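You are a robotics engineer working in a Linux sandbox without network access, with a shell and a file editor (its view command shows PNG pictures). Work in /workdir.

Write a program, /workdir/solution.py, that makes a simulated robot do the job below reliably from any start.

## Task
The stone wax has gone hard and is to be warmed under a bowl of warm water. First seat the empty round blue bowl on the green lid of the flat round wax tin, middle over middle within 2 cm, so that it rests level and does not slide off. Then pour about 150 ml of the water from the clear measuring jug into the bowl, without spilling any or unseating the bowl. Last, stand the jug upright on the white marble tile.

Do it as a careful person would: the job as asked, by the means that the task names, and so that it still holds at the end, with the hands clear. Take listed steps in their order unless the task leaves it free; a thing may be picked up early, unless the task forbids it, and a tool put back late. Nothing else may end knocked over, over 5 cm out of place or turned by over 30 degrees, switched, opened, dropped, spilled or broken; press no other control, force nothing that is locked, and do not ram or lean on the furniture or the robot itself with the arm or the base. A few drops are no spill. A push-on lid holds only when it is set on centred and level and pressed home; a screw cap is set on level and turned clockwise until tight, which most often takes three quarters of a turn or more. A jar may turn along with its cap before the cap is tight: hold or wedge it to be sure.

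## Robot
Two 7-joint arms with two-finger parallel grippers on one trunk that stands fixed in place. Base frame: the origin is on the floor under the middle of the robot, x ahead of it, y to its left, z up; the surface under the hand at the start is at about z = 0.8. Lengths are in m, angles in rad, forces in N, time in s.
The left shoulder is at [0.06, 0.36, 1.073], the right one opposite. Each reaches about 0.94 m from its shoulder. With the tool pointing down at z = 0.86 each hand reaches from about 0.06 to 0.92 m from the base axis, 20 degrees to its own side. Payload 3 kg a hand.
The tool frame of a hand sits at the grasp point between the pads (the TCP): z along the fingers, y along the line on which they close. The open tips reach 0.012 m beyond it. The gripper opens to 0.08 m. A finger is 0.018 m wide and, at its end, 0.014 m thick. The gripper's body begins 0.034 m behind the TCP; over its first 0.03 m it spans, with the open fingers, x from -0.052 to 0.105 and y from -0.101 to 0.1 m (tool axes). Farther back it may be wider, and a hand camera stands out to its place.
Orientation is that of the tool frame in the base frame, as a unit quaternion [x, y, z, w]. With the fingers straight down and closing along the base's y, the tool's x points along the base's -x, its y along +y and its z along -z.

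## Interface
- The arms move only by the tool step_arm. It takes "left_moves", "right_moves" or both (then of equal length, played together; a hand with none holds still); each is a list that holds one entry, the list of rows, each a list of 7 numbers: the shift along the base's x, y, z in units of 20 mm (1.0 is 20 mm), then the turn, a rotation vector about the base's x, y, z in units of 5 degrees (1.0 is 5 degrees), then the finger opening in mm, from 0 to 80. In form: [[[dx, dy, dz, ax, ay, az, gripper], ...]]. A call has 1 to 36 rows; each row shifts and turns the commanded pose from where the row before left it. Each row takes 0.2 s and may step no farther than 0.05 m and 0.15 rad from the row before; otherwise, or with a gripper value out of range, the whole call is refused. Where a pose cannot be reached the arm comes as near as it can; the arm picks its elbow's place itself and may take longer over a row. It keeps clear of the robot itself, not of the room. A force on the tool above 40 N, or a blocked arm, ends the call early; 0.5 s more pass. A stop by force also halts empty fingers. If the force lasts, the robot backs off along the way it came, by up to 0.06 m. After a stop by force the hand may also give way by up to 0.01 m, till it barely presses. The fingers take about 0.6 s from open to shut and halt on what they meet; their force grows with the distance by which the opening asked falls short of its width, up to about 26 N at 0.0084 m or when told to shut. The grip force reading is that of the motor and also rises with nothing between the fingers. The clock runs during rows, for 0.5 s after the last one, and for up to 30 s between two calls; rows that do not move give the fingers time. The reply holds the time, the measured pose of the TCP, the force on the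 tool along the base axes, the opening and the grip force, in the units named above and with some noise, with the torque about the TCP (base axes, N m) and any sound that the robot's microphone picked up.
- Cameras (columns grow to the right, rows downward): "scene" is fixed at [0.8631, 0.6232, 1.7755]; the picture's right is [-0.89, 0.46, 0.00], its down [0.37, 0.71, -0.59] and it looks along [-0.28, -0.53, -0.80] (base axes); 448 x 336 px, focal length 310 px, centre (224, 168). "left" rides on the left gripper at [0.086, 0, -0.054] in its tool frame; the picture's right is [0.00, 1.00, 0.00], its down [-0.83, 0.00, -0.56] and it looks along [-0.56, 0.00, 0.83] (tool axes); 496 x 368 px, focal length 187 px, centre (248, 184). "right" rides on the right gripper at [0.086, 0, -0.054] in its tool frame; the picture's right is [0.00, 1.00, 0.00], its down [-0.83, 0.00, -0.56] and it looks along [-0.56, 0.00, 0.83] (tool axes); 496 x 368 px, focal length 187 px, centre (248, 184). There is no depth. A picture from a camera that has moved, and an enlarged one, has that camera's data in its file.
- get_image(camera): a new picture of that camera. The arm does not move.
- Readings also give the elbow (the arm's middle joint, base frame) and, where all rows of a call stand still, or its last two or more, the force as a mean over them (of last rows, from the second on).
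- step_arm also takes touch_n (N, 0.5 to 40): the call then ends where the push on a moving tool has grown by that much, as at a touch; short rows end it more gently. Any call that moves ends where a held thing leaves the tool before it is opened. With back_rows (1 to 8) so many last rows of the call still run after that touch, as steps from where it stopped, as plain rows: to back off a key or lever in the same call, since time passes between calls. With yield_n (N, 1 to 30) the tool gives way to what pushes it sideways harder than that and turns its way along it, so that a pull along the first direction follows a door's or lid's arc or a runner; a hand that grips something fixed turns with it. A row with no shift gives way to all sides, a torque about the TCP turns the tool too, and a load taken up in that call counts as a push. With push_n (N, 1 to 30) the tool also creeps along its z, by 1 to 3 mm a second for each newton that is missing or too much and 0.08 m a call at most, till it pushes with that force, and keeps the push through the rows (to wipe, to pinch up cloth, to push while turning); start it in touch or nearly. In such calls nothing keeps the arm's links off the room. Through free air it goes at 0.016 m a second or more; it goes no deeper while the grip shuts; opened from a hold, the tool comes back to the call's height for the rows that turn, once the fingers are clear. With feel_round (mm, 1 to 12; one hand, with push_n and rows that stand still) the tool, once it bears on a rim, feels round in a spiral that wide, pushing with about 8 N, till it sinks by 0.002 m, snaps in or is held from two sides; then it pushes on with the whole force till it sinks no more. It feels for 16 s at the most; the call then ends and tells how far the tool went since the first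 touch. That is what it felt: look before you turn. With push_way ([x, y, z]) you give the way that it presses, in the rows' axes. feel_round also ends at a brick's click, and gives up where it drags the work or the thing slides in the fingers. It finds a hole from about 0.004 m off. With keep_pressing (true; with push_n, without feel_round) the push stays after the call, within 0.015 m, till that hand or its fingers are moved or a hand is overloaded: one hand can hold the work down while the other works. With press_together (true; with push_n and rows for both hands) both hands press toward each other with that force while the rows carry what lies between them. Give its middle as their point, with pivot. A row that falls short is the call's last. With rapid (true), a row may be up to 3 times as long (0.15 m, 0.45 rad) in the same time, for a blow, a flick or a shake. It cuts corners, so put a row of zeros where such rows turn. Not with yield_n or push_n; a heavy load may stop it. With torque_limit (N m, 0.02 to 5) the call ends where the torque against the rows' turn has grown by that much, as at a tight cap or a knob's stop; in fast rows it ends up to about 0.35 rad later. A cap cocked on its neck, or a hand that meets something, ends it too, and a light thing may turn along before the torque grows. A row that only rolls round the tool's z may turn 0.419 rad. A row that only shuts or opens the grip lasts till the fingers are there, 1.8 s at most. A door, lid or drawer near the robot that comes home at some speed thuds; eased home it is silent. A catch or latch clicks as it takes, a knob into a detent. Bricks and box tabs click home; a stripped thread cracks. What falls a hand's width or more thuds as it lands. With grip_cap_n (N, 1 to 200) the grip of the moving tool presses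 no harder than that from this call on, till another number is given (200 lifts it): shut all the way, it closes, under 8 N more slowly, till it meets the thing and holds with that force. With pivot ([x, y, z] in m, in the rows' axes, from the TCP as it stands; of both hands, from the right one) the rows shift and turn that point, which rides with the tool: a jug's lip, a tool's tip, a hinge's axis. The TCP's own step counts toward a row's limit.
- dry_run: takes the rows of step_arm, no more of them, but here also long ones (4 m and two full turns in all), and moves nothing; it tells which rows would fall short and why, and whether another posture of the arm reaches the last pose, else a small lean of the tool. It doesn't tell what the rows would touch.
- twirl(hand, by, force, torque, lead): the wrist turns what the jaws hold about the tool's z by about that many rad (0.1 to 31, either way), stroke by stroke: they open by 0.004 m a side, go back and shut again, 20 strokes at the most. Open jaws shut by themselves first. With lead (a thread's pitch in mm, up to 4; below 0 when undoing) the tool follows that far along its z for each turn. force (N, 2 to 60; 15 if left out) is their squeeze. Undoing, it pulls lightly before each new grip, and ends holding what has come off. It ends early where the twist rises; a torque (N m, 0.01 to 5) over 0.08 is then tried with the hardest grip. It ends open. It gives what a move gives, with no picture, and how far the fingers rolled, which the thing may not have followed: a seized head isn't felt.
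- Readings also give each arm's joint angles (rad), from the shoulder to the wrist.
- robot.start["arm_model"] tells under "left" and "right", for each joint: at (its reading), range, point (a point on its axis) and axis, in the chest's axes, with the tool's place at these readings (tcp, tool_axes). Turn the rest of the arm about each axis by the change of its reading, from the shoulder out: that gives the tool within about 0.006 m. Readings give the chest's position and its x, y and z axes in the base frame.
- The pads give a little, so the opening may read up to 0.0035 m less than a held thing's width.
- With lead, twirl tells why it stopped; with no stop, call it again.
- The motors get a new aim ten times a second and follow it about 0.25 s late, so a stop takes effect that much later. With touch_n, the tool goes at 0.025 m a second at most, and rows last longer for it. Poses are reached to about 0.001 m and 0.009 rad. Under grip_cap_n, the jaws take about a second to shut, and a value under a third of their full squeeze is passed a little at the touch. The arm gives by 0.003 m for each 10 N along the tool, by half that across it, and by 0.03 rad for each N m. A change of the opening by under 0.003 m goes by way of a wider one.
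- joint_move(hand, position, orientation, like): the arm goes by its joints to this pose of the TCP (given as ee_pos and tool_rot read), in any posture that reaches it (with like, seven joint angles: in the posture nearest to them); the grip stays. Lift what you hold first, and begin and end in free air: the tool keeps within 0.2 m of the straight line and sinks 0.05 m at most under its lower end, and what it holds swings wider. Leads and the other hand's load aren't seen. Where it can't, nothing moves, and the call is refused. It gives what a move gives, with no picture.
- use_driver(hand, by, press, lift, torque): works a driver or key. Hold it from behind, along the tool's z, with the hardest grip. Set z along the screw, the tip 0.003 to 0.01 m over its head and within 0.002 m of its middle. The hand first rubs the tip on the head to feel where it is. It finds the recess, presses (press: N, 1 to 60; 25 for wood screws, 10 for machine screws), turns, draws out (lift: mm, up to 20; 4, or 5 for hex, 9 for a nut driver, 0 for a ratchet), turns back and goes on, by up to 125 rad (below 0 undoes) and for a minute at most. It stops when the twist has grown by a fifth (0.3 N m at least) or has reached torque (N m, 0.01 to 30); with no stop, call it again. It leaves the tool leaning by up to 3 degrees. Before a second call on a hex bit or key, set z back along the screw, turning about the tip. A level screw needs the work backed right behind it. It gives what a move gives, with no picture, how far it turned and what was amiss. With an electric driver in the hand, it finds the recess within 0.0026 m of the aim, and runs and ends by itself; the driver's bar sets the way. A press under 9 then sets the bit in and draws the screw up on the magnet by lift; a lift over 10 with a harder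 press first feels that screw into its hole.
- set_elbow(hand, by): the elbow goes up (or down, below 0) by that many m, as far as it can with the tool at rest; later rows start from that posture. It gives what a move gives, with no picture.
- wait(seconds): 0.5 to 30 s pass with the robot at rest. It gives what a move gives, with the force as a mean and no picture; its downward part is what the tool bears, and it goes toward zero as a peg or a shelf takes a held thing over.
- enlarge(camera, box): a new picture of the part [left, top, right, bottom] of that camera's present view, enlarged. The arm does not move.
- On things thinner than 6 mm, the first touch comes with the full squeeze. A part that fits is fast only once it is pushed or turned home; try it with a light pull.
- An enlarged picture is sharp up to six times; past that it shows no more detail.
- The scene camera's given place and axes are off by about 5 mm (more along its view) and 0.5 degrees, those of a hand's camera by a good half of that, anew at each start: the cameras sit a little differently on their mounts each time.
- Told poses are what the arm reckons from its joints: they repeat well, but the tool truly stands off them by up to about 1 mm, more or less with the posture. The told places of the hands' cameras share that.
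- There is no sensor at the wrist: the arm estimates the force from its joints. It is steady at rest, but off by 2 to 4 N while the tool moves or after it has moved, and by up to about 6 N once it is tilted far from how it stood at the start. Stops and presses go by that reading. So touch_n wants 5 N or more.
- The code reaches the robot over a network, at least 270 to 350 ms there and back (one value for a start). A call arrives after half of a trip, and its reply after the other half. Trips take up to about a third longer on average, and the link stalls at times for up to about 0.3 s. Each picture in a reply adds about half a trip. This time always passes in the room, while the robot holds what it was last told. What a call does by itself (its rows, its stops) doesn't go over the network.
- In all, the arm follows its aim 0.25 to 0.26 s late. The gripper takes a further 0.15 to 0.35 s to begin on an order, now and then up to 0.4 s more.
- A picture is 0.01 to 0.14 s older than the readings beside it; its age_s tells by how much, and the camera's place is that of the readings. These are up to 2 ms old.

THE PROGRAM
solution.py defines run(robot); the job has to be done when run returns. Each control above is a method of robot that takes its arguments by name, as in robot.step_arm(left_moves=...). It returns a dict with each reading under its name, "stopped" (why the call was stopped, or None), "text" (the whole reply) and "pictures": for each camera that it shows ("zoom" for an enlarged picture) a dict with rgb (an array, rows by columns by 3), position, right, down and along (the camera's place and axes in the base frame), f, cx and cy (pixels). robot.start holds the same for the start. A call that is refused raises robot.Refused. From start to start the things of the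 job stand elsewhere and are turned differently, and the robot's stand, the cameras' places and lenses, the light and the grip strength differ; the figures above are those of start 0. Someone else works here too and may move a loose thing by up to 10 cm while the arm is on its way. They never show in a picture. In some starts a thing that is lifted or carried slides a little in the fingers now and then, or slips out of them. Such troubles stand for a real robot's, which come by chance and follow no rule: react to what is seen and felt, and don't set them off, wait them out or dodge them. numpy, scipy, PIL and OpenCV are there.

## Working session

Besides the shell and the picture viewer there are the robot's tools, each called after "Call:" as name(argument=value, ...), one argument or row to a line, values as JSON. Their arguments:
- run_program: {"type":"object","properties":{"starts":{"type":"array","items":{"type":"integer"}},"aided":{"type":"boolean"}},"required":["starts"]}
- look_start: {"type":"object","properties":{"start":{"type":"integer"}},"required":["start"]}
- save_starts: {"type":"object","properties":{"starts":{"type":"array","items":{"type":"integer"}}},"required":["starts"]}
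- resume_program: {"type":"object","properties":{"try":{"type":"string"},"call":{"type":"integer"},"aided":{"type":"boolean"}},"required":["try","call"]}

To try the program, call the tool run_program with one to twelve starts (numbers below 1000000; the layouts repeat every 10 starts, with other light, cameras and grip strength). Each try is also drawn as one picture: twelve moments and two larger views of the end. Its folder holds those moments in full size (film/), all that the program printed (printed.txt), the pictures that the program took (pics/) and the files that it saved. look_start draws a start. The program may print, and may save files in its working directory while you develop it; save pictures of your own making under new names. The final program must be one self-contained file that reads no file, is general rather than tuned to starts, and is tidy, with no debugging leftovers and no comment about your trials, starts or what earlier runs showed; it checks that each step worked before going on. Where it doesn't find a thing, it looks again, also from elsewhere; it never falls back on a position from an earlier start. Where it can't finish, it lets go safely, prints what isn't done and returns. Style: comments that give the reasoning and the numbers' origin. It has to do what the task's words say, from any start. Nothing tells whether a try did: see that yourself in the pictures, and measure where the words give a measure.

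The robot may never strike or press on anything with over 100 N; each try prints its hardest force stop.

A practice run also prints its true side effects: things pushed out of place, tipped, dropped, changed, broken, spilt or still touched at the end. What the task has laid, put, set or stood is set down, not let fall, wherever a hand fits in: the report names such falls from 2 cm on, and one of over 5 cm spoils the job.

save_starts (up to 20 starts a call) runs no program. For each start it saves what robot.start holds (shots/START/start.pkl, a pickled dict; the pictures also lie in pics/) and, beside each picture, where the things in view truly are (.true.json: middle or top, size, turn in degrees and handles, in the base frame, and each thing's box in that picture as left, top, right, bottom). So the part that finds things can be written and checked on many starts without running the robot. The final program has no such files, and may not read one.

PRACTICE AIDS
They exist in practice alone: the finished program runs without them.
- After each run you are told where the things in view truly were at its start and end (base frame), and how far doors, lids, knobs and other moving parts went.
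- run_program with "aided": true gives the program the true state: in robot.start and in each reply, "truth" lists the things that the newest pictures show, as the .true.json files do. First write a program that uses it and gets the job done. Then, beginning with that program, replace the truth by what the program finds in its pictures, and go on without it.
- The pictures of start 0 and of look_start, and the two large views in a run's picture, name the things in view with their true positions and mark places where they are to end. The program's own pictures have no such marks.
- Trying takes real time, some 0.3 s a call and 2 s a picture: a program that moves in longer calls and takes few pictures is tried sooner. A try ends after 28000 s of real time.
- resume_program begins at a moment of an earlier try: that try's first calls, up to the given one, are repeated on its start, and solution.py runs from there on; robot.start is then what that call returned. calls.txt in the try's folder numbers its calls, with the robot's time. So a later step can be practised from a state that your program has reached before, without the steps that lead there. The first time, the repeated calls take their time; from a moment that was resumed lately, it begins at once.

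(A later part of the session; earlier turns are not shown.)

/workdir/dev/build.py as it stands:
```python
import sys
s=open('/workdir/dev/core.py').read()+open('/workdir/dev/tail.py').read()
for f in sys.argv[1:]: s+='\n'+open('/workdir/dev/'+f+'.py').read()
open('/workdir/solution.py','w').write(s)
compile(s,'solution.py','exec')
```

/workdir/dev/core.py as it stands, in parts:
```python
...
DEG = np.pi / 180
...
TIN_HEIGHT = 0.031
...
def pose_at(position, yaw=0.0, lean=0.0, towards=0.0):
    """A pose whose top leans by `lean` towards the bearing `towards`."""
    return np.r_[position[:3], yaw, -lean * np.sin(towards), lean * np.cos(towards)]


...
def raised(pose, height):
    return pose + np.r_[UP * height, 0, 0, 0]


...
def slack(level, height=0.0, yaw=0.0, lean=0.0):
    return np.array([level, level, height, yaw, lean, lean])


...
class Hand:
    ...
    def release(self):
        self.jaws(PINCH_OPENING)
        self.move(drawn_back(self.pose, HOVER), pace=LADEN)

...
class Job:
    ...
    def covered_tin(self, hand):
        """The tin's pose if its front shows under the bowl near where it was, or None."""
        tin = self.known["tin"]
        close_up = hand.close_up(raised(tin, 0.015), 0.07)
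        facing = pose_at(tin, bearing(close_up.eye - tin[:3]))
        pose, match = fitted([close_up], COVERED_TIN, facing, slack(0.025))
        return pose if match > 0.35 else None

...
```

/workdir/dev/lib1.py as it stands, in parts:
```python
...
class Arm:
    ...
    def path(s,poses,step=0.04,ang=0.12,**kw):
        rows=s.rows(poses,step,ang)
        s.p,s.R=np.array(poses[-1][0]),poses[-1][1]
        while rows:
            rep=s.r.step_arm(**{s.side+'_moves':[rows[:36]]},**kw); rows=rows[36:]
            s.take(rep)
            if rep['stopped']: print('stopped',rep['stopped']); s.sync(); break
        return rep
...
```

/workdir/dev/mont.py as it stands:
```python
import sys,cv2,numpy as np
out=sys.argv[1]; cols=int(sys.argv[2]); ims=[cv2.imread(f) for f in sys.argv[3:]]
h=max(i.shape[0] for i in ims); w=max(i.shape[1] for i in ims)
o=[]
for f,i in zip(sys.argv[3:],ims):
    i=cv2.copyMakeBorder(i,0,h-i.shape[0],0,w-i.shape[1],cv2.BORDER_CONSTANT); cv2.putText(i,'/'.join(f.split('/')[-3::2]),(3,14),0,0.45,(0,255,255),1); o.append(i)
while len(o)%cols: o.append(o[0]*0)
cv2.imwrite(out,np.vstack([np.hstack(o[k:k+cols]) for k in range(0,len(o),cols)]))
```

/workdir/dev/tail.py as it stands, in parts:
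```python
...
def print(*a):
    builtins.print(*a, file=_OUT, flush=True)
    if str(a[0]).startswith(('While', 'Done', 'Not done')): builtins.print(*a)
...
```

```bash
cd /workdir; head -60 runs/014_start0/out.txt; ls runs/014_start0/pics | head -30
```

```text
#0 t0.0 calibrate [-2.7759  3.8668 -7.3449] (m 0.82)
#0 t0.0 calibrate [-0.5168 -1.2286 -2.2003] (m 0.72)
#0 t0.0 > look_round 
   #1 t2.0 right rows 5 [ 0.5597 -0.2809  1.2198] F [-0.5 -0.8 -2.7] w 0.08 q7 0.15 
#2 t2.0 survey tin [0.6515 0.0554 0.8   ] lean 0.0 | err mm [ -1.5   5.4 -19. ] yaw -28 true tilt 0.0; tile [ 0.8214 -0.1724  0.8   ] lean 0.0 | err mm [0.4 1.6 0. ] yaw -91 true tilt 0.0; jug [ 0.6035 -0.4473  0.8   ] lean 0.0 | err mm [-1.7 -1.4  0. ] yaw -33 true tilt 0.0 (m 0.31)
   #3 t5.7 left rows 5 [0.5597 0.28   1.22  ] F [-0.5 -0.5 -1.2] w 0.08 q7 0.145 
#4 t5.7 survey bowl [0.6803 0.4332 0.8   ] lean 0.0 | err mm [-0.7  2.2  0. ] yaw 132 true tilt 0.0 (m 0.36)
#4 t5.7 > seat_bowl 
   #5 t9.8 right rows 12 [ 0.4388 -0.022   0.9942] F [ 0.4  1.4 -2.3] w 0.08 q7 0.564 
#5 t9.8 > take_bowl 
   #6 t14.3 left rows 18 [0.5738 0.4205 0.9367] F [-0.9  0.  -1.1] w 0.0319 q7 -1.585 
#7 t14.3 glance left bowl [0.681  0.4316 0.8   ] lean 0.0 | err mm [0.  0.6 0. ] yaw 67 true tilt 0.0 (m 0.25)
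#8 t14.3 measure_bowl [0.6805 0.4316 0.8003] lean 0.3 | err mm [-0.5  0.6  0.3] yaw -85 true tilt 0.0 (m 0.84)
   #9 t17.2 left rows 3 [0.5809 0.4199 0.9075] F [ 0.3  1.2 -1. ] w 0.0319 q7 -1.614 
#9 t17.2 > pinch left
   #10 t20.9 left rows 14 [0.5944 0.4213 0.8547] F [ 0.2 -0.5 -0.1] w 0.0319 q7 -1.672 
   #11 t22.6 left rows 2 [0.5947 0.4213 0.8551] F [-0.1 -0.6  1.6] w 0.0046 q7 -1.67 
   #12 t24.7 left rows 6 [0.5944 0.4216 0.9043] F [-0.5  0.  -2.3] w 0.0044 q7 -1.62 
   #13 t30.9 left rows 26 [0.5702 0.2774 0.9042] F [ 0.6  0.3 -2.6] w 0.0044 q7 -2.995 
#14 t30.9 glance right tin [0.6566 0.0526 0.8   ] lean 0.0 | err mm [  3.6   2.6 -19. ] yaw -70 true tilt 0.0 (m 0.25)
#15 t30.9 measure_tin [0.6555 0.0517 0.8   ] lean 0.0 | err mm [  2.5   1.7 -19. ] yaw -70 true tilt 0.0 (m 0.79)
#17 t30.9 held_bowl pinch [-0.0831 -0.0142  0.0536 -1.4575  0.0425 -0.2764] [0.6025 0.2017 0.8474] lean 2.1 | err mm [-1.5  1.7  5.4] yaw -90 true tilt 2.0 (m 0.47)
   #18 t37.0 left rows 12 [0.6225 0.128  0.9036] F [-0.2 -0.1 -2.1] w 0.0044 q7 -2.684 
#19 t37.0 covered_tin [0.6781 0.0561 0.8   ] lean 0.0 | err mm [ 25.1   6.1 -19. ] yaw -71 true tilt 0.0 (m 0.73)
   #20 t40.9 left rows 12 [0.571  0.27   0.9035] F [ 0.9 -0.3 -2. ] w 0.0044 q7 -3.047 
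#21 t40.9 glance right tin [0.6576 0.0516 0.8   ] lean 0.0 | err mm [  4.6   1.6 -19. ] yaw -71 true tilt 0.0 (m 0.28)
#22 t40.9 measure_tin [0.6556 0.0514 0.8   ] lean 0.0 | err mm [  2.6   1.4 -19. ] yaw -71 true tilt 0.0 (m 0.80)
#24 t40.9 held_bowl pinch [-0.0839 -0.0128  0.0538 -1.4574  0.0426 -0.2829] [0.6029 0.1919 0.8493] lean 0.4 | err mm [-1.1 -0.1  1.3] yaw -89 true tilt 0.0 (m 0.46)
   #25 t47.0 left rows 12 [0.6236 0.1293 0.9043] F [ 0.9  0.1 -1.5] w 0.0044 q7 -2.684 
#26 t47.0 covered_tin [0.6754 0.0629 0.8   ] lean 0.0 | err mm [ 22.4  12.9 -19. ] yaw -71 true tilt 0.0 (m 0.72)
   #27 t50.9 left rows 12 [0.5724 0.2703 0.9042] F [ 1.1 -0.6 -2.1] w 0.0044 q7 -3.047 
#28 t50.9 glance right tin [0.6577 0.0517 0.8   ] lean 0.0 | err mm [  4.7   1.7 -19. ] yaw -71 true tilt 0.0 (m 0.34)
#29 t50.9 measure_tin [0.6555 0.0517 0.8   ] lean 0.0 | err mm [  2.5   1.7 -19. ] yaw -71 true tilt 0.0 (m 0.79)
#31 t50.9 held_bowl pinch [-0.0833 -0.0133  0.0538 -1.4581  0.0472 -0.2811] [0.6044 0.1929 0.8501] lean 0.3 | err mm [-1.6  0.9  1.1] yaw -89 true tilt 0.0 (m 0.47)
   #32 t56.9 left rows 12 [0.6232 0.1288 0.9036] F [ 0.3  1.4 -2.1] w 0.0044 q7 -2.69 
#33 t56.9 covered_tin [0.679  0.0553 0.8   ] lean 0.0 | err mm [ 26.    5.3 -19. ] yaw -71 true tilt 0.0 (m 0.73)
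   #34 t60.8 left rows 12 [0.5727 0.2701 0.9043] F [ 1.2 -0.6 -2.5] w 0.0044 q7 -3.053 
#35 t60.8 glance right tin [0.657  0.0518 0.8   ] lean 0.0 | err mm [  4.    1.8 -19. ] yaw -71 true tilt 0.0 (m 0.26)
#36 t60.8 measure_tin [0.6556 0.0516 0.8   ] lean 0.0 | err mm [  2.6   1.6 -19. ] yaw -71 true tilt 0.0 (m 0.80)
#38 t60.8 held_bowl pinch [-0.0843 -0.0131  0.0533 -1.4582  0.0482 -0.2836] [0.6042 0.1918 0.8502] lean 0.2 | err mm [-1.8 -0.2  1.2] yaw -89 true tilt 0.0 (m 0.47)
   #39 t66.9 left rows 12 [0.6234 0.1297 0.9038] F [ 0.4  0.9 -1.8] w 0.0044 q7 -2.676 
#40 t66.9 covered_tin [0.6785 0.0559 0.8   ] lean 0.0 | err mm [ 25.5   5.9 -19. ] yaw -71 true tilt 0.0 (m 0.74)
While seating the bowl on the tin: the tin cannot be seen under the bowl.
#40 t66.9 > let_go left
   #41 t73.7 left rows 26 [0.595 0.42  0.904] F [-0.2 -0.1 -1.8] w 0.0044 q7 -1.646 
   #42 t77.7 left rows 26 [0.596  0.4208 0.8557] F [ 0.5  0.  -0.6] w 0.0046 q7 -1.726 stopped in row 15 (left hand): the force on the tool changed by as much as was asked; the 
   #43 t79.0 left rows 13 [0.5952 0.4204 0.8553] F [-1.1  0.2  0.9] w 0.0046 q7 -1.724 stopped in row 2 (left hand): the force on the tool changed by as much as was asked; the c
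   #44 t80.7 left rows 2 [0.595  0.4205 0.8546] F [-0.6  0.  -1.1] w 0.0325 q7 -1.723 
   #45 t83.0 left rows 7 [0.577  0.4179 0.9217] F [ 0.5  1.2 -1.3] w 0.0325 q7 -1.604 
#45 t83.0 > let_go right
#45 t83.0 > seat_bowl 
   #46 t84.6 right rows 4 [ 0.4431 -0.0261  0.9944] F [ 0.2  0.6 -2.4] w 0.08 q7 0.546 
#46 t84.6 > take_bowl 
   #47 t86.1 left rows 3 [0.5807 0.4193 0.9064] F [-0.4 -0.1 -1.3] w 0.0325 q7 -1.639 
#47 t86.1 > pinch left
   #48 t89.8 left rows 14 [0.5951 0.4209 0.8532] F [ 0.  -1.4 -0.9] w 0.0325 q7 -1.721 
   #49 t91.5 left rows 2 [0.595  0.4213 0.8539] F [ 0.3 -2.   0.3] w 0.0046 q7 -1.726 
   #50 t93.5 left rows 6 [0.5941 0.4214 0.9028] F [-0.2 -0.5 -3.2] w 0.0043 q7 -1.649 
   #51 t99.6 left rows 26 [0.5755 0.2726 0.9033] F [ 1.2 -0.8 -3.4] w 0.0043 q7 -2.957 
#52 t99.6 glance right tin [0.6557 0.0511 0.8   ] lean 0.0 | err mm [  2.7   1.1 -19. ] yaw -70 true tilt 0.0 (m 0.27)
000_left.json
000_left.png
000_right.json
000_right.png
000_scene.json
000_scene.png
002_right.json
002_right.png
005_left.json
005_left.png
009_left.json
009_left.png
010_zoom.json
010_zoom.png
018_right.json
018_right.png
019_zoom.json
019_zoom.png
020_left.json
020_left.png
021_zoom.json
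021_zoom.png
024_zoom.json
024_zoom.png
026_right.json
026_right.png
027_zoom.json
027_zoom.png
029_left.json
029_left.png
```

```bash
cd /workdir; python dev/mont.py dev/m.png 3 runs/014_start0/pics/{018_right,019_zoom,020_left,021_zoom,024_zoom,032_zoom}.png; ls runs/014_start0/pics | sed -n 30,40p; head -30 runs/014_start0/calls.txt
```

```text
029_left.png
030_zoom.json
030_zoom.png
032_zoom.json
032_zoom.png
035_right.json
035_right.png
036_zoom.json
036_zoom.png
037_left.json
037_left.png
1 2.0 s step_arm
2 2.4 s get_image
3 5.7 s step_arm
4 6.0 s get_image
5 9.8 s step_arm
6 14.3 s step_arm
7 14.7 s get_image
8 15.5 s enlarge
9 17.2 s step_arm
10 20.9 s step_arm
11 22.6 s step_arm
12 24.7 s step_arm
13 30.9 s step_arm
14 31.2 s get_image
15 32.1 s enlarge
16 32.8 s get_image
17 33.4 s enlarge
18 37.0 s step_arm
19 37.4 s enlarge
20 40.9 s step_arm
21 41.3 s get_image
22 42.0 s enlarge
23 42.7 s get_image
24 43.3 s enlarge
25 47.0 s step_arm
26 47.4 s enlarge
27 50.9 s step_arm
28 51.3 s get_image
29 52.0 s enlarge
30 52.6 s get_image
```

View /workdir/dev/m.png

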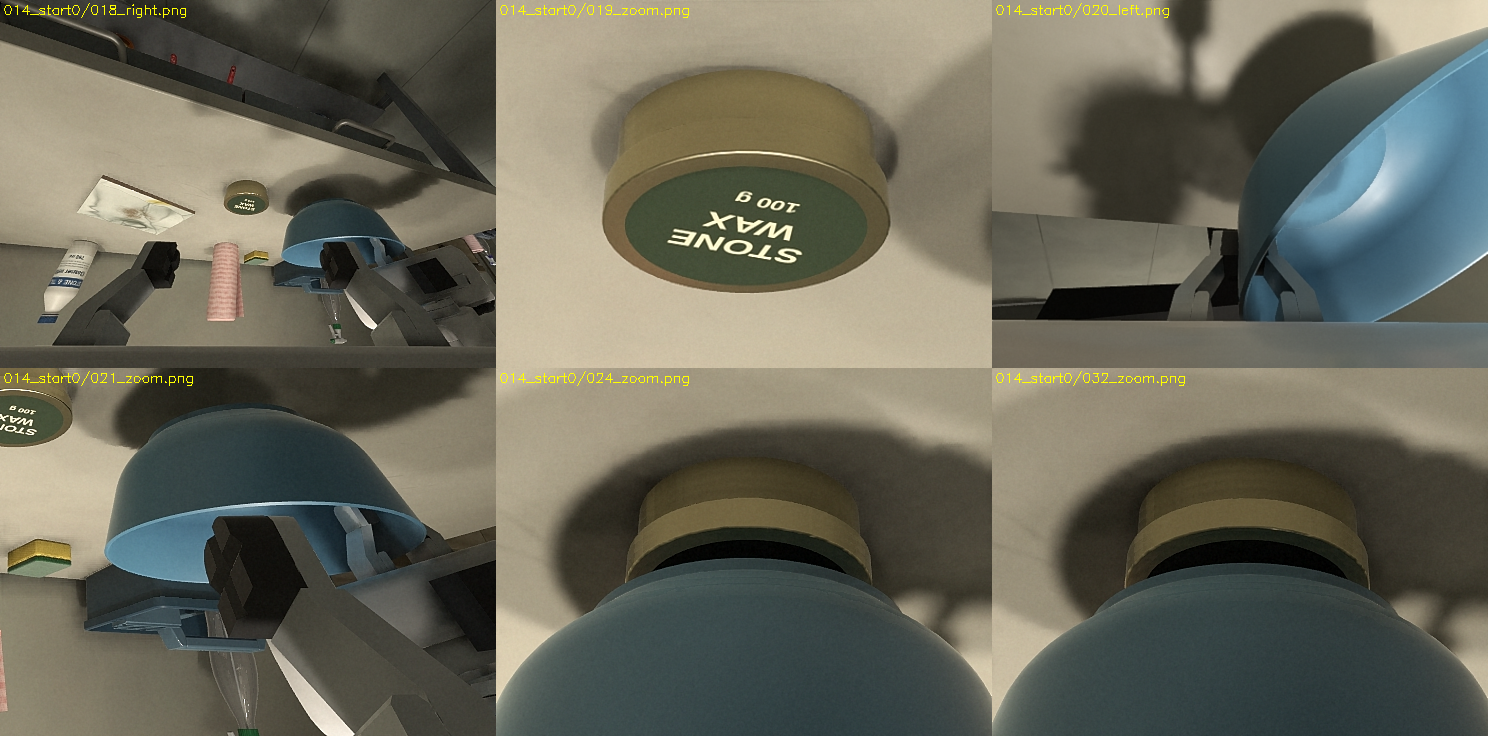

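```bash
cd /workdir
cat > dev/ed.py <<'E'
class Ed:
    def __init__(s,f='/workdir/dev/core.py'): s.f=f; s.s=open(f).read()
    def rep(s,a,b):
        assert s.s.count(a)==1,(s.s.count(a),a)
        s.s=s.s.replace(a,b)
    def between(s,a,b,new):
        assert s.s.count(a)==1,(s.s.count(a),a)
        i=s.s.index(a); j=s.s.index(b,i+1); s.s=s.s[:i]+new+s.s[j:]
    def save(s): open(s.f,'w').write(s.s)
E
python - <<'E'
import sys; sys.path.insert(0,'dev')
from ed import Ed
e=Ed()
e.rep("COVERED_TIN, facing, slack(0.025))","COVERED_TIN, facing, slack(0.007))")
e.rep("20 * DEG, 31 * DEG, 0.38, 20 * DEG)","20 * DEG, 29 * DEG, 0.38, 30 * DEG)")
e.rep('''        self.known["bowl"] = raised(pose_at(tin), TIN_HEIGHT)
        hand.release()
''','''        self.covered_tin(watcher)
        self.known["bowl"] = raised(pose_at(tin), TIN_HEIGHT)
        hand.release()
        self.covered_tin(watcher)
''')
e.save()
E
python dev/build.py nopour
```

```text
(no output)
```

Call:
run_program(
  starts=[0,35],
  aided=true,
)

```text
start 0: the program ran to its end; ended at 271 s after 164 calls; force stops 0; side effects: none; picture: runs/015_start0/film.png
truly, at the start (base frame, m): water bowl middle [0.681, 0.431, 0.84], turned 85.0 degrees; wax tin lid middle [0.653, 0.05, 0.825], turned -90.0 degrees; measuring jug middle [0.617, -0.45, 0.872], turned -19.0 degrees; marble floor tile middle [0.821, -0.174, 0.804], turned 153.0 degrees
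truly, at the end (base frame, m): water bowl middle [0.655, 0.051, 0.872], turned -160.0 degrees; wax tin lid middle [0.653, 0.05, 0.825], turned -90.0 degrees; measuring jug middle [0.617, -0.45, 0.872], turned -19.0 degrees; marble floor tile middle [0.821, -0.174, 0.804], turned 153.0 degrees; stone wax tin middle [0.653, 0.05, 0.814], turned -90.0 degrees; left bench drawer middle [0.689, 0.262, 0.682], slid to 0.0 (shut 0.0, open 0.36)
truly, parts that move: left bench drawer slides from 0 (shut) to 360 (open) mm: 0 at the start, 0 to 0 on the way, 0 at the end; right bench drawer slides from 0 (shut) to 360 (open) mm: 0 at the start, 0 to 0 on the way, 0 at the end
While seating the bowl on the tin: the bowl does not sit level on the middle of the lid.
While seating the bowl on the tin: the bowl does not sit level on the middle of the lid.
While seating the bowl on the tin: the bowl does not sit level on the middle of the lid.
While seating the bowl on the tin: the bowl does not sit level on the middle of the lid.
While seating the bowl on the tin: the bowl does not sit level on the middle of the lid.
Not done: seating the bowl on the tin; pouring 150 ml; standing the jug on the tile.

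start 35: the program ran to its end; ended at 349 s after 214 calls; force stops 0; side effects: none; picture: runs/015_start35/film.png
truly, at the start (base frame, m): water bowl middle [0.551, 0.305, 0.84], turned 170.0 degrees; wax tin lid middle [0.65, -0.131, 0.825], turned -90.0 degrees; measuring jug middle [0.512, -0.534, 0.872], turned -152.0 degrees; marble floor tile middle [0.845, -0.502, 0.804], turned -77.0 degrees; stone wax tin middle [0.65, -0.131, 0.814], turned -90.0 degrees; wipe on the roll middle [0.953, 0.041, 0.908], its own corners [[1.0, 0.02, 0.801], [1.002, 0.021, 1.012], [0.962, 0.092, 1.015], [0.966, 0.092, 0.803]], 3% lying open; started roll of wipes middle [0.97, 0.05, 0.91], turned -90.0 degrees; wipe on the roll middle [0.979, 0.074, 0.906], its own corners [[0.913, 0.078, 0.8], [0.91, 0.101, 1.011], [1.002, 0.022, 1.012], [1.001, 0.02, 0.801]], 5% lying open
truly, at the end (base frame, m): water bowl middle [0.654, -0.13, 0.872], turned -6.0 degrees; measuring jug middle [0.833, -0.506, 0.881], turned -156.0 degrees; marble floor tile middle [0.845, -0.502, 0.804], turned -77.0 degrees; refill bottle cap middle [1.1, -0.42, 1.018], turned -100.0 degrees; stone cleaner refill bottle middle [1.1, -0.42, 0.911], turned -100.0 degrees; funnel middle [0.8, -0.75, 0.862], turned -30.0 degrees; stone wax tin middle [0.65, -0.131, 0.814], turned -90.0 degrees
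truly, parts that move: left bench drawer slides from 0 (shut) to 360 (open) mm: 0 at the start, 0 to 0 on the way, 0 at the end; right bench drawer slides from 0 (shut) to 360 (open) mm: 0 at the start, 0 to 0 on the way, 0 at the end
While seating the bowl on the tin: the bowl does not sit level on the middle of the lid.
While seating the bowl on the tin: the bowl does not sit level on the middle of the lid.
While seating the bowl on the tin: the bowl does not sit level on the middle of the lid.
While seating the bowl on the tin: the bowl does not sit level on the middle of the lid.
While standing the jug on the tile: cannot find the tile.
While standing the jug on the tile: the right hand was stopped: None.
While standing the jug on the tile: the right hand was stopped: None.
While standing the jug on the tile: the right hand was stopped: None.
While standing the jug on the tile: the right hand was stopped: None.
Not done: standing the jug on the tile.
```

```bash
cd /workdir; grep -v "^   #" runs/015_start0/out.txt | cut -c1-170 | head -50; echo; grep -n "" runs/015_start35/out.txt | cut -c1-190 | awk '/> pour/{p=1} p' | head -110
```

```text
#0 t0.0 calibrate [-2.7759  3.8668 -7.3449] (m 0.82)
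#0 t0.0 calibrate [-0.5168 -1.2286 -2.2003] (m 0.72)
#0 t0.0 > look_round 
#2 t2.0 survey tin [0.652 0.055 0.8  ] lean 0.0 | err mm [ -1.   5. -19.] yaw -28 true tilt 0.0; tile [ 0.8213 -0.1734  0.8   ] lean 0.0 | err mm [0.3 0.6 0. ] yaw -91 tr
#4 t5.5 survey bowl [0.6808 0.4334 0.8   ] lean 0.0 | err mm [-0.2  2.4  0. ] yaw 132 true tilt 0.0 (m 0.38)
#4 t5.5 > seat_bowl 
#5 t9.6 > take_bowl 
#7 t14.1 glance left bowl [0.7708 0.4162 0.8   ] lean 0.0 | err mm [-2.2 -1.8  0. ] yaw 73 true tilt 0.0 (m 0.31)
#8 t14.1 measure_bowl [0.7745 0.4161 0.7994] lean 0.7 | err mm [ 1.5 -1.9 -0.6] yaw -86 true tilt 0.0 (m 0.82)
#10 t18.1 glance left bowl [0.7728 0.4183 0.7994] lean 0.0 | err mm [-0.2  0.3 -0.6] yaw 63 true tilt 0.0 (m 0.39)
#11 t18.1 measure_bowl [0.7717 0.4172 0.8004] lean 0.5 | err mm [-1.3 -0.8  0.4] yaw -86 true tilt 0.0 (m 0.83)
#12 t20.9 > pinch left
#17 t34.6 glance right tin [0.6561 0.0519 0.8   ] lean 0.0 | err mm [  3.1   1.9 -19. ] yaw -70 true tilt 0.0 (m 0.25)
#18 t34.6 measure_tin [0.6551 0.0516 0.8   ] lean 0.0 | err mm [  2.1   1.6 -19. ] yaw -70 true tilt 0.0 (m 0.79)
#20 t34.6 held_bowl pinch [-0.0827 -0.0125  0.0541 -1.4913  0.0261 -0.2801] [0.6042 0.2027 0.8468] lean 2.1 | err mm [-1.8  1.7  4.8] yaw -92 true tilt 2.0 (m 0.58)
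#22 t40.6 covered_tin [0.6541 0.0513 0.8   ] lean 0.0 | err mm [  1.1   1.3 -19. ] yaw -71 true tilt 0.0 (m 0.69)
#24 t40.6 held_bowl pinch [-0.0823 -0.0128  0.0541 -1.4905  0.021  -0.2822] [0.6556 0.0523 0.8499] lean 0.3 | err mm [-0.4  1.3  0.9] yaw -92 true tilt 0.0 (m 0.59)
#27 t45.9 covered_tin [0.6539 0.0506 0.8   ] lean 0.0 | err mm [  0.9   0.6 -19. ] yaw -71 true tilt 0.0 (m 0.57)
#27 t45.9 > release left
#30 t50.6 covered_tin [0.6534 0.0514 0.8   ] lean 0.0 | err mm [  0.4   1.4 -19. ] yaw -71 true tilt 0.0 (m 0.56)
#30 t50.6 > check_seat 
#32 t56.1 glance left bowl [0.6609 0.0415 0.831 ] lean 0.0 | err mm [ 4.9 -9.5  0. ] yaw 93 true tilt 0.0 (m 0.56)
#33 t56.1 measure_bowl [0.6496 0.067  0.8269] lean 17.3 | err mm [-6.4 16.  -4.1] yaw -17 true tilt 0.0 (m 0.92)
#34 t56.1 covered_tin [0.6533 0.0471 0.8   ] lean 0.0 | err mm [  0.3  -2.9 -19. ] yaw -160 true tilt 0.0 (m 0.69)
While seating the bowl on the tin: the bowl does not sit level on the middle of the lid.
#34 t56.1 > let_go left
#36 t63.0 > let_go right
#36 t63.0 > seat_bowl 
#37 t64.5 > take_bowl 
#39 t68.3 glance left bowl [0.6581 0.0499 0.8269] lean 0.0 | err mm [ 2.1 -1.1 -4.1] yaw 105 true tilt 0.0 (m 0.22)
#40 t68.3 measure_bowl [0.6544 0.0525 0.8333] lean 1.9 | err mm [-1.6  1.5  2.3] yaw -17 true tilt 0.0 (m 0.88)
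#42 t72.1 glance left bowl [0.654  0.0523 0.8333] lean 0.0 | err mm [-2.   1.3  2.3] yaw 103 true tilt 0.0 (m 0.24)
#43 t72.1 measure_bowl [0.6552 0.0512 0.8317] lean 0.9 | err mm [-0.8  0.2  0.7] yaw -17 true tilt 0.0 (m 0.83)
#44 t75.1 > pinch left
#49 t86.8 glance right tin [0.6584 0.0522 0.8   ] lean 0.0 | err mm [  5.4   2.2 -19. ] yaw -70 true tilt 0.0 (m 0.26)
#50 t86.8 measure_tin [0.6554 0.0518 0.8   ] lean 0.0 | err mm [  2.4   1.8 -19. ] yaw -70 true tilt 0.0 (m 0.81)
#52 t86.8 held_bowl pinch [-0.0691  0.043   0.0534  4.2363 -0.144  -0.2301] [0.5967 0.1972 0.8484] lean 2.0 | err mm [0.7 2.2 5.4] yaw -12 true tilt 2.0 (m 0.55)
#54 t92.9 covered_tin [0.6548 0.051  0.8   ] lean 0.0 | err mm [  1.8   1.  -19. ] yaw -70 true tilt 0.0 (m 0.69)
#56 t92.9 held_bowl pinch [-0.0681  0.0457  0.0534  4.2352 -0.1357 -0.2325] [0.6524 0.0502 0.8502] lean 0.5 | err mm [-1.6  0.2  1.2] yaw -12 true tilt 0.0 (m 0.55)
#59 t98.4 covered_tin [0.6531 0.051  0.8   ] lean 0.0 | err mm [  0.1   1.  -19. ] yaw -70 true tilt 0.0 (m 0.59)
#59 t98.4 > release left
#62 t103.0 covered_tin [0.6531 0.0509 0.8   ] lean 0.0 | err mm [  0.1   0.9 -19. ] yaw -70 true tilt 0.0 (m 0.60)
#62 t103.0 > check_seat 
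#64 t108.5 glance left bowl [0.6622 0.0416 0.831 ] lean 0.0 | err mm [ 4.2 -9.4  0. ] yaw 141 true tilt 0.0 (m 0.65)
#65 t108.5 measure_bowl [0.6494 0.0732 0.8278] lean 17.8 | err mm [-8.6 22.2 -3.2] yaw 31 true tilt 0.0 (m 0.93)
#66 t108.5 covered_tin [0.654  0.0477 0.8   ] lean 0.0 | err mm [  1.   -2.3 -19. ] yaw -159 true tilt 0.0 (m 0.67)
While seating the bowl on the tin: the bowl does not sit level on the middle of the lid.
#66 t108.5 > let_go left
#68 t115.0 > let_go right
#68 t115.0 > seat_bowl 

190:#159 t245.2 > pour 
191:   #160 t249.4 left rows 8 [0.5746 0.0919 1.158 ] F [ 0.4 -0.5  0.6] w 0.0796 q7 -0.841 
192:#160 t249.4 > take_jug 
193:   #161 t253.1 right rows 14 [ 0.5465 -0.5369  1.0921] F [-0.3  2.2  0.3] w 0.032 q7 -0.012 
194:#162 t253.1 glance right jug [ 0.5245 -0.5279  0.8   ] lean 0.0 | err mm [1.5 0.2 0. ] yaw 131 true tilt 0.0 (m 0.28)
195:#163 t253.1 measure_jug [ 0.5245 -0.5268  0.8   ] lean 0.0 | err mm [1.5 1.3 0. ] yaw -0 true tilt 0.0 level 0.039 (m 0.78)
196:   #165 t258.6 right rows 15 [ 0.4644 -0.5258  0.9854] F [-0.9 -0.4  1.7] w 0.032 q7 1.243 
197:#166 t258.6 glance right jug [ 0.5269 -0.5286  0.8   ] lean 0.0 | err mm [ 3.9 -0.5  0. ] yaw 98 true tilt 0.0 (m 0.22)
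198:   #167 t260.7 right rows 3 [ 0.4652 -0.5262  0.9732] F [-1.4  0.4  2.2] w 0.032 q7 1.236 
199:#167 t260.7 > pinch right
200:   #168 t264.6 right rows 15 [ 0.4682 -0.5259  0.9148] F [-0.7  0.3  2.3] w 0.032 q7 1.194 
201:   #169 t266.2 right rows 2 [ 0.4684 -0.526   0.915 ] F [-0.3  0.4  1.9] w 0.0036 q7 1.194 
202:#171 t266.2 water_in_hand [-0.0002  0.0521 -0.0729] (m 0.80)
203:   #172 t269.2 right rows 6 [ 0.4683 -0.5256  0.9646] F [-1.3 -0.9 -4.4] w 0.0036 q7 1.232 
204:   #173 t274.7 right rows 23 [ 0.7037 -0.419   0.9647] F [-2.3  0.8 -3.2] w 0.0032 q7 0.086 
205:#175 t274.7 water_in_hand [-0.0011  0.0506 -0.0767] (m 0.87)
206:#175 t274.7 follow_slide grip [-0.0496  0.0275  0.1187 -2.0769 -0.0279 -0.0504] [ 0.718  -0.3638  0.8463] lean 0.0 | err mm [1.  3.4 0.3] yaw -4 true tilt 1.0 (m 0.87)
207:#176 t274.7 glance left bowl [ 0.6541 -0.1288  0.831 ] lean 0.0 | err mm [0.1 1.2 0. ] yaw 116 true tilt 0.0 (m 0.34)
208:#177 t274.7 measure_bowl [ 0.6554 -0.1285  0.8304] lean 0.5 | err mm [ 1.4  1.5 -0.6] yaw 6 true tilt 0.0 (m 0.94)
209:   real pool 0.0
210:#178 t274.7 pool 0 ml; jug tilt told 0.0 true 1 centre err [ 0.  3. -2.] (m 0.94)
211:   #179 t284.0 right rows 28 [ 0.7403 -0.2405  1.0433] F [ 0.2  0.2 -3.6] w 0.0032 q7 0.644 
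212:   real pool 0.0
213:#181 t286.4 pool 150 ml; jug tilt told 50.0 true 50 centre err [ 2.  1. -2.] (m 0.92)
214:   #182 t289.0 right rows 6 [ 0.7483 -0.2609  1.0325] F [-1.4  1.2 -3.2] w 0.0032 q7 0.449 
215:   #184 t295.9 right rows 24 [ 0.7033 -0.4195  0.9678] F [-1.9  0.9 -3.3] w 0.0029 q7 0.086 
216:   real pool 0.0
217:#185 t295.9 pool 150 ml; jug tilt told 0.0 true 1 centre err [ 1.  3. -1.] (m 0.94)
218:#185 t295.9 > stand_jug 
219:#187 t295.9 water_in_hand [-0.0049  0.0483 -0.1025] (m 0.52)
220:#187 t295.9 follow_slide grip [-0.05    0.0277  0.1261 -2.0769 -0.0279 -0.0504] [ 0.718  -0.3636  0.8426] lean 0.0 | err mm [ 2.3  3.7 -6.4] yaw -5 true tilt 1.0 (m 0.52)
221:   #189 t303.8 right rows 25 [ 0.7912 -0.493   0.9746] F [-1.8  2.1 -2.7] w 0.0029 q7 1.438 
222:#190 t303.8 glance left tile None (m 0.26)
223:   #191 t307.9 left rows 13 [0.5592 0.2805 1.2206] F [ 0.7 -0.4 -0.3] w 0.0796 q7 0.052 
224:   #193 t311.3 left rows 7 [0.4792 0.3998 1.1504] F [ 0.7 -0.5  0.1] w 0.0796 q7 -0.272 
225:   #195 t315.1 left rows 9 [0.6601 0.2    1.1503] F [ 0.6  0.2 -0.6] w 0.0796 q7 0.365 
226:   #197 t318.9 left rows 8 [0.4996 0.1499 1.2997] F [ 0.4 -0.9 -0.3] w 0.0796 q7 0.29 
227:While standing the jug on the tile: cannot find the tile.
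228:#198 t318.9 > let_go left
229:#198 t318.9 > let_go right
230:   #199 t323.7 right rows 26 [ 0.7913 -0.4935  0.9267] F [-1.1  0.5 -1. ] w 0.0029 q7 1.426 stopped in row 15 (right hand): the force on the tool changed by as much as was asked; the
231:   #200 t325.1 right rows 13 [ 0.7909 -0.4928  0.926 ] F [-1.6  1.1  0. ] w 0.0029 q7 1.428 stopped in row 3 (right hand): the force on the tool changed by as much as was asked; the 
232:   #201 t326.8 right rows 2 [ 0.7909 -0.4928  0.926 ] F [-1.6  0.8  2.8] w 0.032 q7 1.428 
233:   #202 t329.0 right rows 7 [ 0.7863 -0.4924  0.9955] F [0.5 1.4 1.8] w 0.032 q7 1.443 
234:#202 t329.0 > stand_jug 
235:#202 t329.0 > take_jug 
236:   #203 t333.1 right rows 16 [ 0.5469 -0.5368  1.0925] F [-2.1  1.9  0.8] w 0.032 q7 -0.009 
237:#204 t333.1 glance right jug None (m 0.17)
238:   #205 t336.6 right rows 10 [ 0.5595 -0.2805  1.2209] F [-1.9  0.9  1.3] w 0.032 q7 0.166 
239:#206 t336.6 survey jug [ 0.8861 -0.5177  0.8   ] lean 0.0 | err mm [ 41.6 -16.8  -9. ] yaw 125 true tilt 0.0 (m 0.40)
240:   #207 t340.4 right rows 14 [ 0.7905 -0.4282  1.115 ] F [-1.5  1.2  0.9] w 0.032 q7 -0.553 
241:   #208 t341.4 right rows 1 [ 0.7905 -0.4281  1.1148] F [-1.6  1.9  1.1] w 0.032 q7 -0.553 
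242:While standing the jug on the tile: the right hand was stopped: None.
243:#208 t341.4 > let_go left
244:#208 t341.4 > let_go right
245:#208 t341.4 > stand_jug 
246:#208 t341.4 > take_jug 
247:   #209 t342.9 right rows 11 [ 0.7887 -0.4297  1.1174] F [-2.4  0.7  2.2] w 0.032 q7 -0.464 
248:   #210 t343.9 right rows 1 [ 0.7887 -0.4298  1.1174] F [-2.4  0.6  2.4] w 0.032 q7 -0.464 
249:While standing the jug on the tile: the right hand was stopped: None.
250:#210 t343.9 > let_go left
251:#210 t343.9 > let_go right
252:#210 t343.9 > stand_jug 
253:#210 t343.9 > take_jug 
254:   #211 t345.5 right rows 3 [ 0.7887 -0.4298  1.1174] F [-2.3  0.4  2.5] w 0.032 q7 -0.464 
255:   #212 t346.5 right rows 1 [ 0.7887 -0.4297  1.1174] F [-2.3  0.5  2.3] w 0.032 q7 -0.464 
256:While standing the jug on the tile: the right hand was stopped: None.
257:#212 t346.5 > let_go left
258:#212 t346.5 > let_go right
259:#212 t346.5 > stand_jug 
260:#212 t346.5 > take_jug 
261:   #213 t347.9 right rows 3 [ 0.7887 -0.4297  1.1174] F [-2.6  0.9  2.3] w 0.032 q7 -0.464 
262:   #214 t349.0 right rows 1 [ 0.7887 -0.4298  1.1174] F [-2.6  1.   2.1] w 0.032 q7 -0.464 
263:While standing the jug on the tile: the right hand was stopped: None.
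264:#214 t349.0 > let_go left
265:#214 t349.0 > let_go right
266:Not done: standing the jug on the tile.
267:end t 349.0 cpu 16.120431647
```

```bash
cd /workdir; cat > solution.py <<'E'
import numpy as np
def run(robot):
    def go(rows,**k):
        r=robot.step_arm(right_moves=[rows],**k); print(r['right_ee_pos'],r['right_tool_rot'],r['stopped'],'|',r['text'][:330].replace('\n',' ')); return r
    print(robot.dry_run(right_moves=[[[2,0,0,0,0,0,80]]*12])['text'][:500])
    go([[2,0,0,0,0,0,80]]*12)
    go([[-1,0,0,0,0,0,80]]*2)
    go([[0,0,0,0,0,0,80]]*2)
E
```

```text
(no output)
```

Call:
run_program(
  starts=[0],
  aided=true,
)

```text
start 0: the program ran to its end; ended at 5 s after 4 calls; force stops 0; side effects: none; picture: runs/016_start0/film.png
truly, at the start (base frame, m): water bowl middle [0.681, 0.431, 0.84], turned 85.0 degrees; wax tin lid middle [0.653, 0.05, 0.825], turned -90.0 degrees; measuring jug middle [0.617, -0.45, 0.872], turned -19.0 degrees; marble floor tile middle [0.821, -0.174, 0.804], turned 153.0 degrees
truly, at the end (base frame, m): water bowl middle [0.681, 0.431, 0.84], turned 85.0 degrees; wax tin lid middle [0.653, 0.05, 0.825], turned -90.0 degrees; measuring jug middle [0.617, -0.45, 0.872], turned -19.0 degrees; marble floor tile middle [0.821, -0.174, 0.804], turned 153.0 degrees
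right hand would fall short: row 4, 5, 6, 7, 8, 9, 10, 11, 12 (row 4: the arm is stretched; short by 0.026 m and 0.0 rad; no clear posture reaches the last pose from here)
[0.7707, -0.235, 1.2063] [-0.001, 1.0, 0.0, 0.0] None | clock: 2.3 left_ee_pos: [0.4713, 0.2991, 1.217] left_tool_rot: [0.0, 1.0, 0.001, 0.0] left_ft_force: [0.4, -0.3, -1.4] left_ft_torque: [0.1, 0.07, 0.18] left_width: 0.08 left_gripper_force: 0.1 left_joint angles: [0.051, -0.454, 0.077, 2.155, 0.033, 1.438, 0.115] left_elbow: [-0.005, 0.3571, 1.393] right_ee_pos: [0.7707, -0.235,
[0.7304, -0.2346, 1.2064] [0.0, 1.0, 0.0, 0.0] None | clock: 3.9 left_ee_pos: [0.4713, 0.2989, 1.2169] left_tool_rot: [0.001, 1.0, 0.001, -0.001] left_ft_force: [0.0, -0.7, -0.1] left_ft_torque: [0.05, -0.06, 0.02] left_width: 0.08 left_gripper_force: 0.1 left_joint angles: [0.051, -0.452, 0.077, 2.155, 0.033, 1.438, 0.115] left_elbow: [-0.0038, 0.3569, 1.393] right_ee_pos: [0.7304
[0.7306, -0.2345, 1.2066] [0.0, 1.0, 0.0, 0.0] None | clock: 5.2 left_ee_pos: [0.4714, 0.2991, 1.217] left_tool_rot: [0.0, 1.0, 0.001, 0.0] left_ft_force: [0.0, -0.3, -0.1] left_mean force: [-0.12, -0.27, -0.08] left_ft_torque: [0.0, -0.03, 0.05] left_width: 0.08 left_gripper_force: 0.1 left_joint angles: [0.051, -0.452, 0.077, 2.155, 0.033, 1.438, 0.115] left_elbow: [-0.005, 0.356
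```

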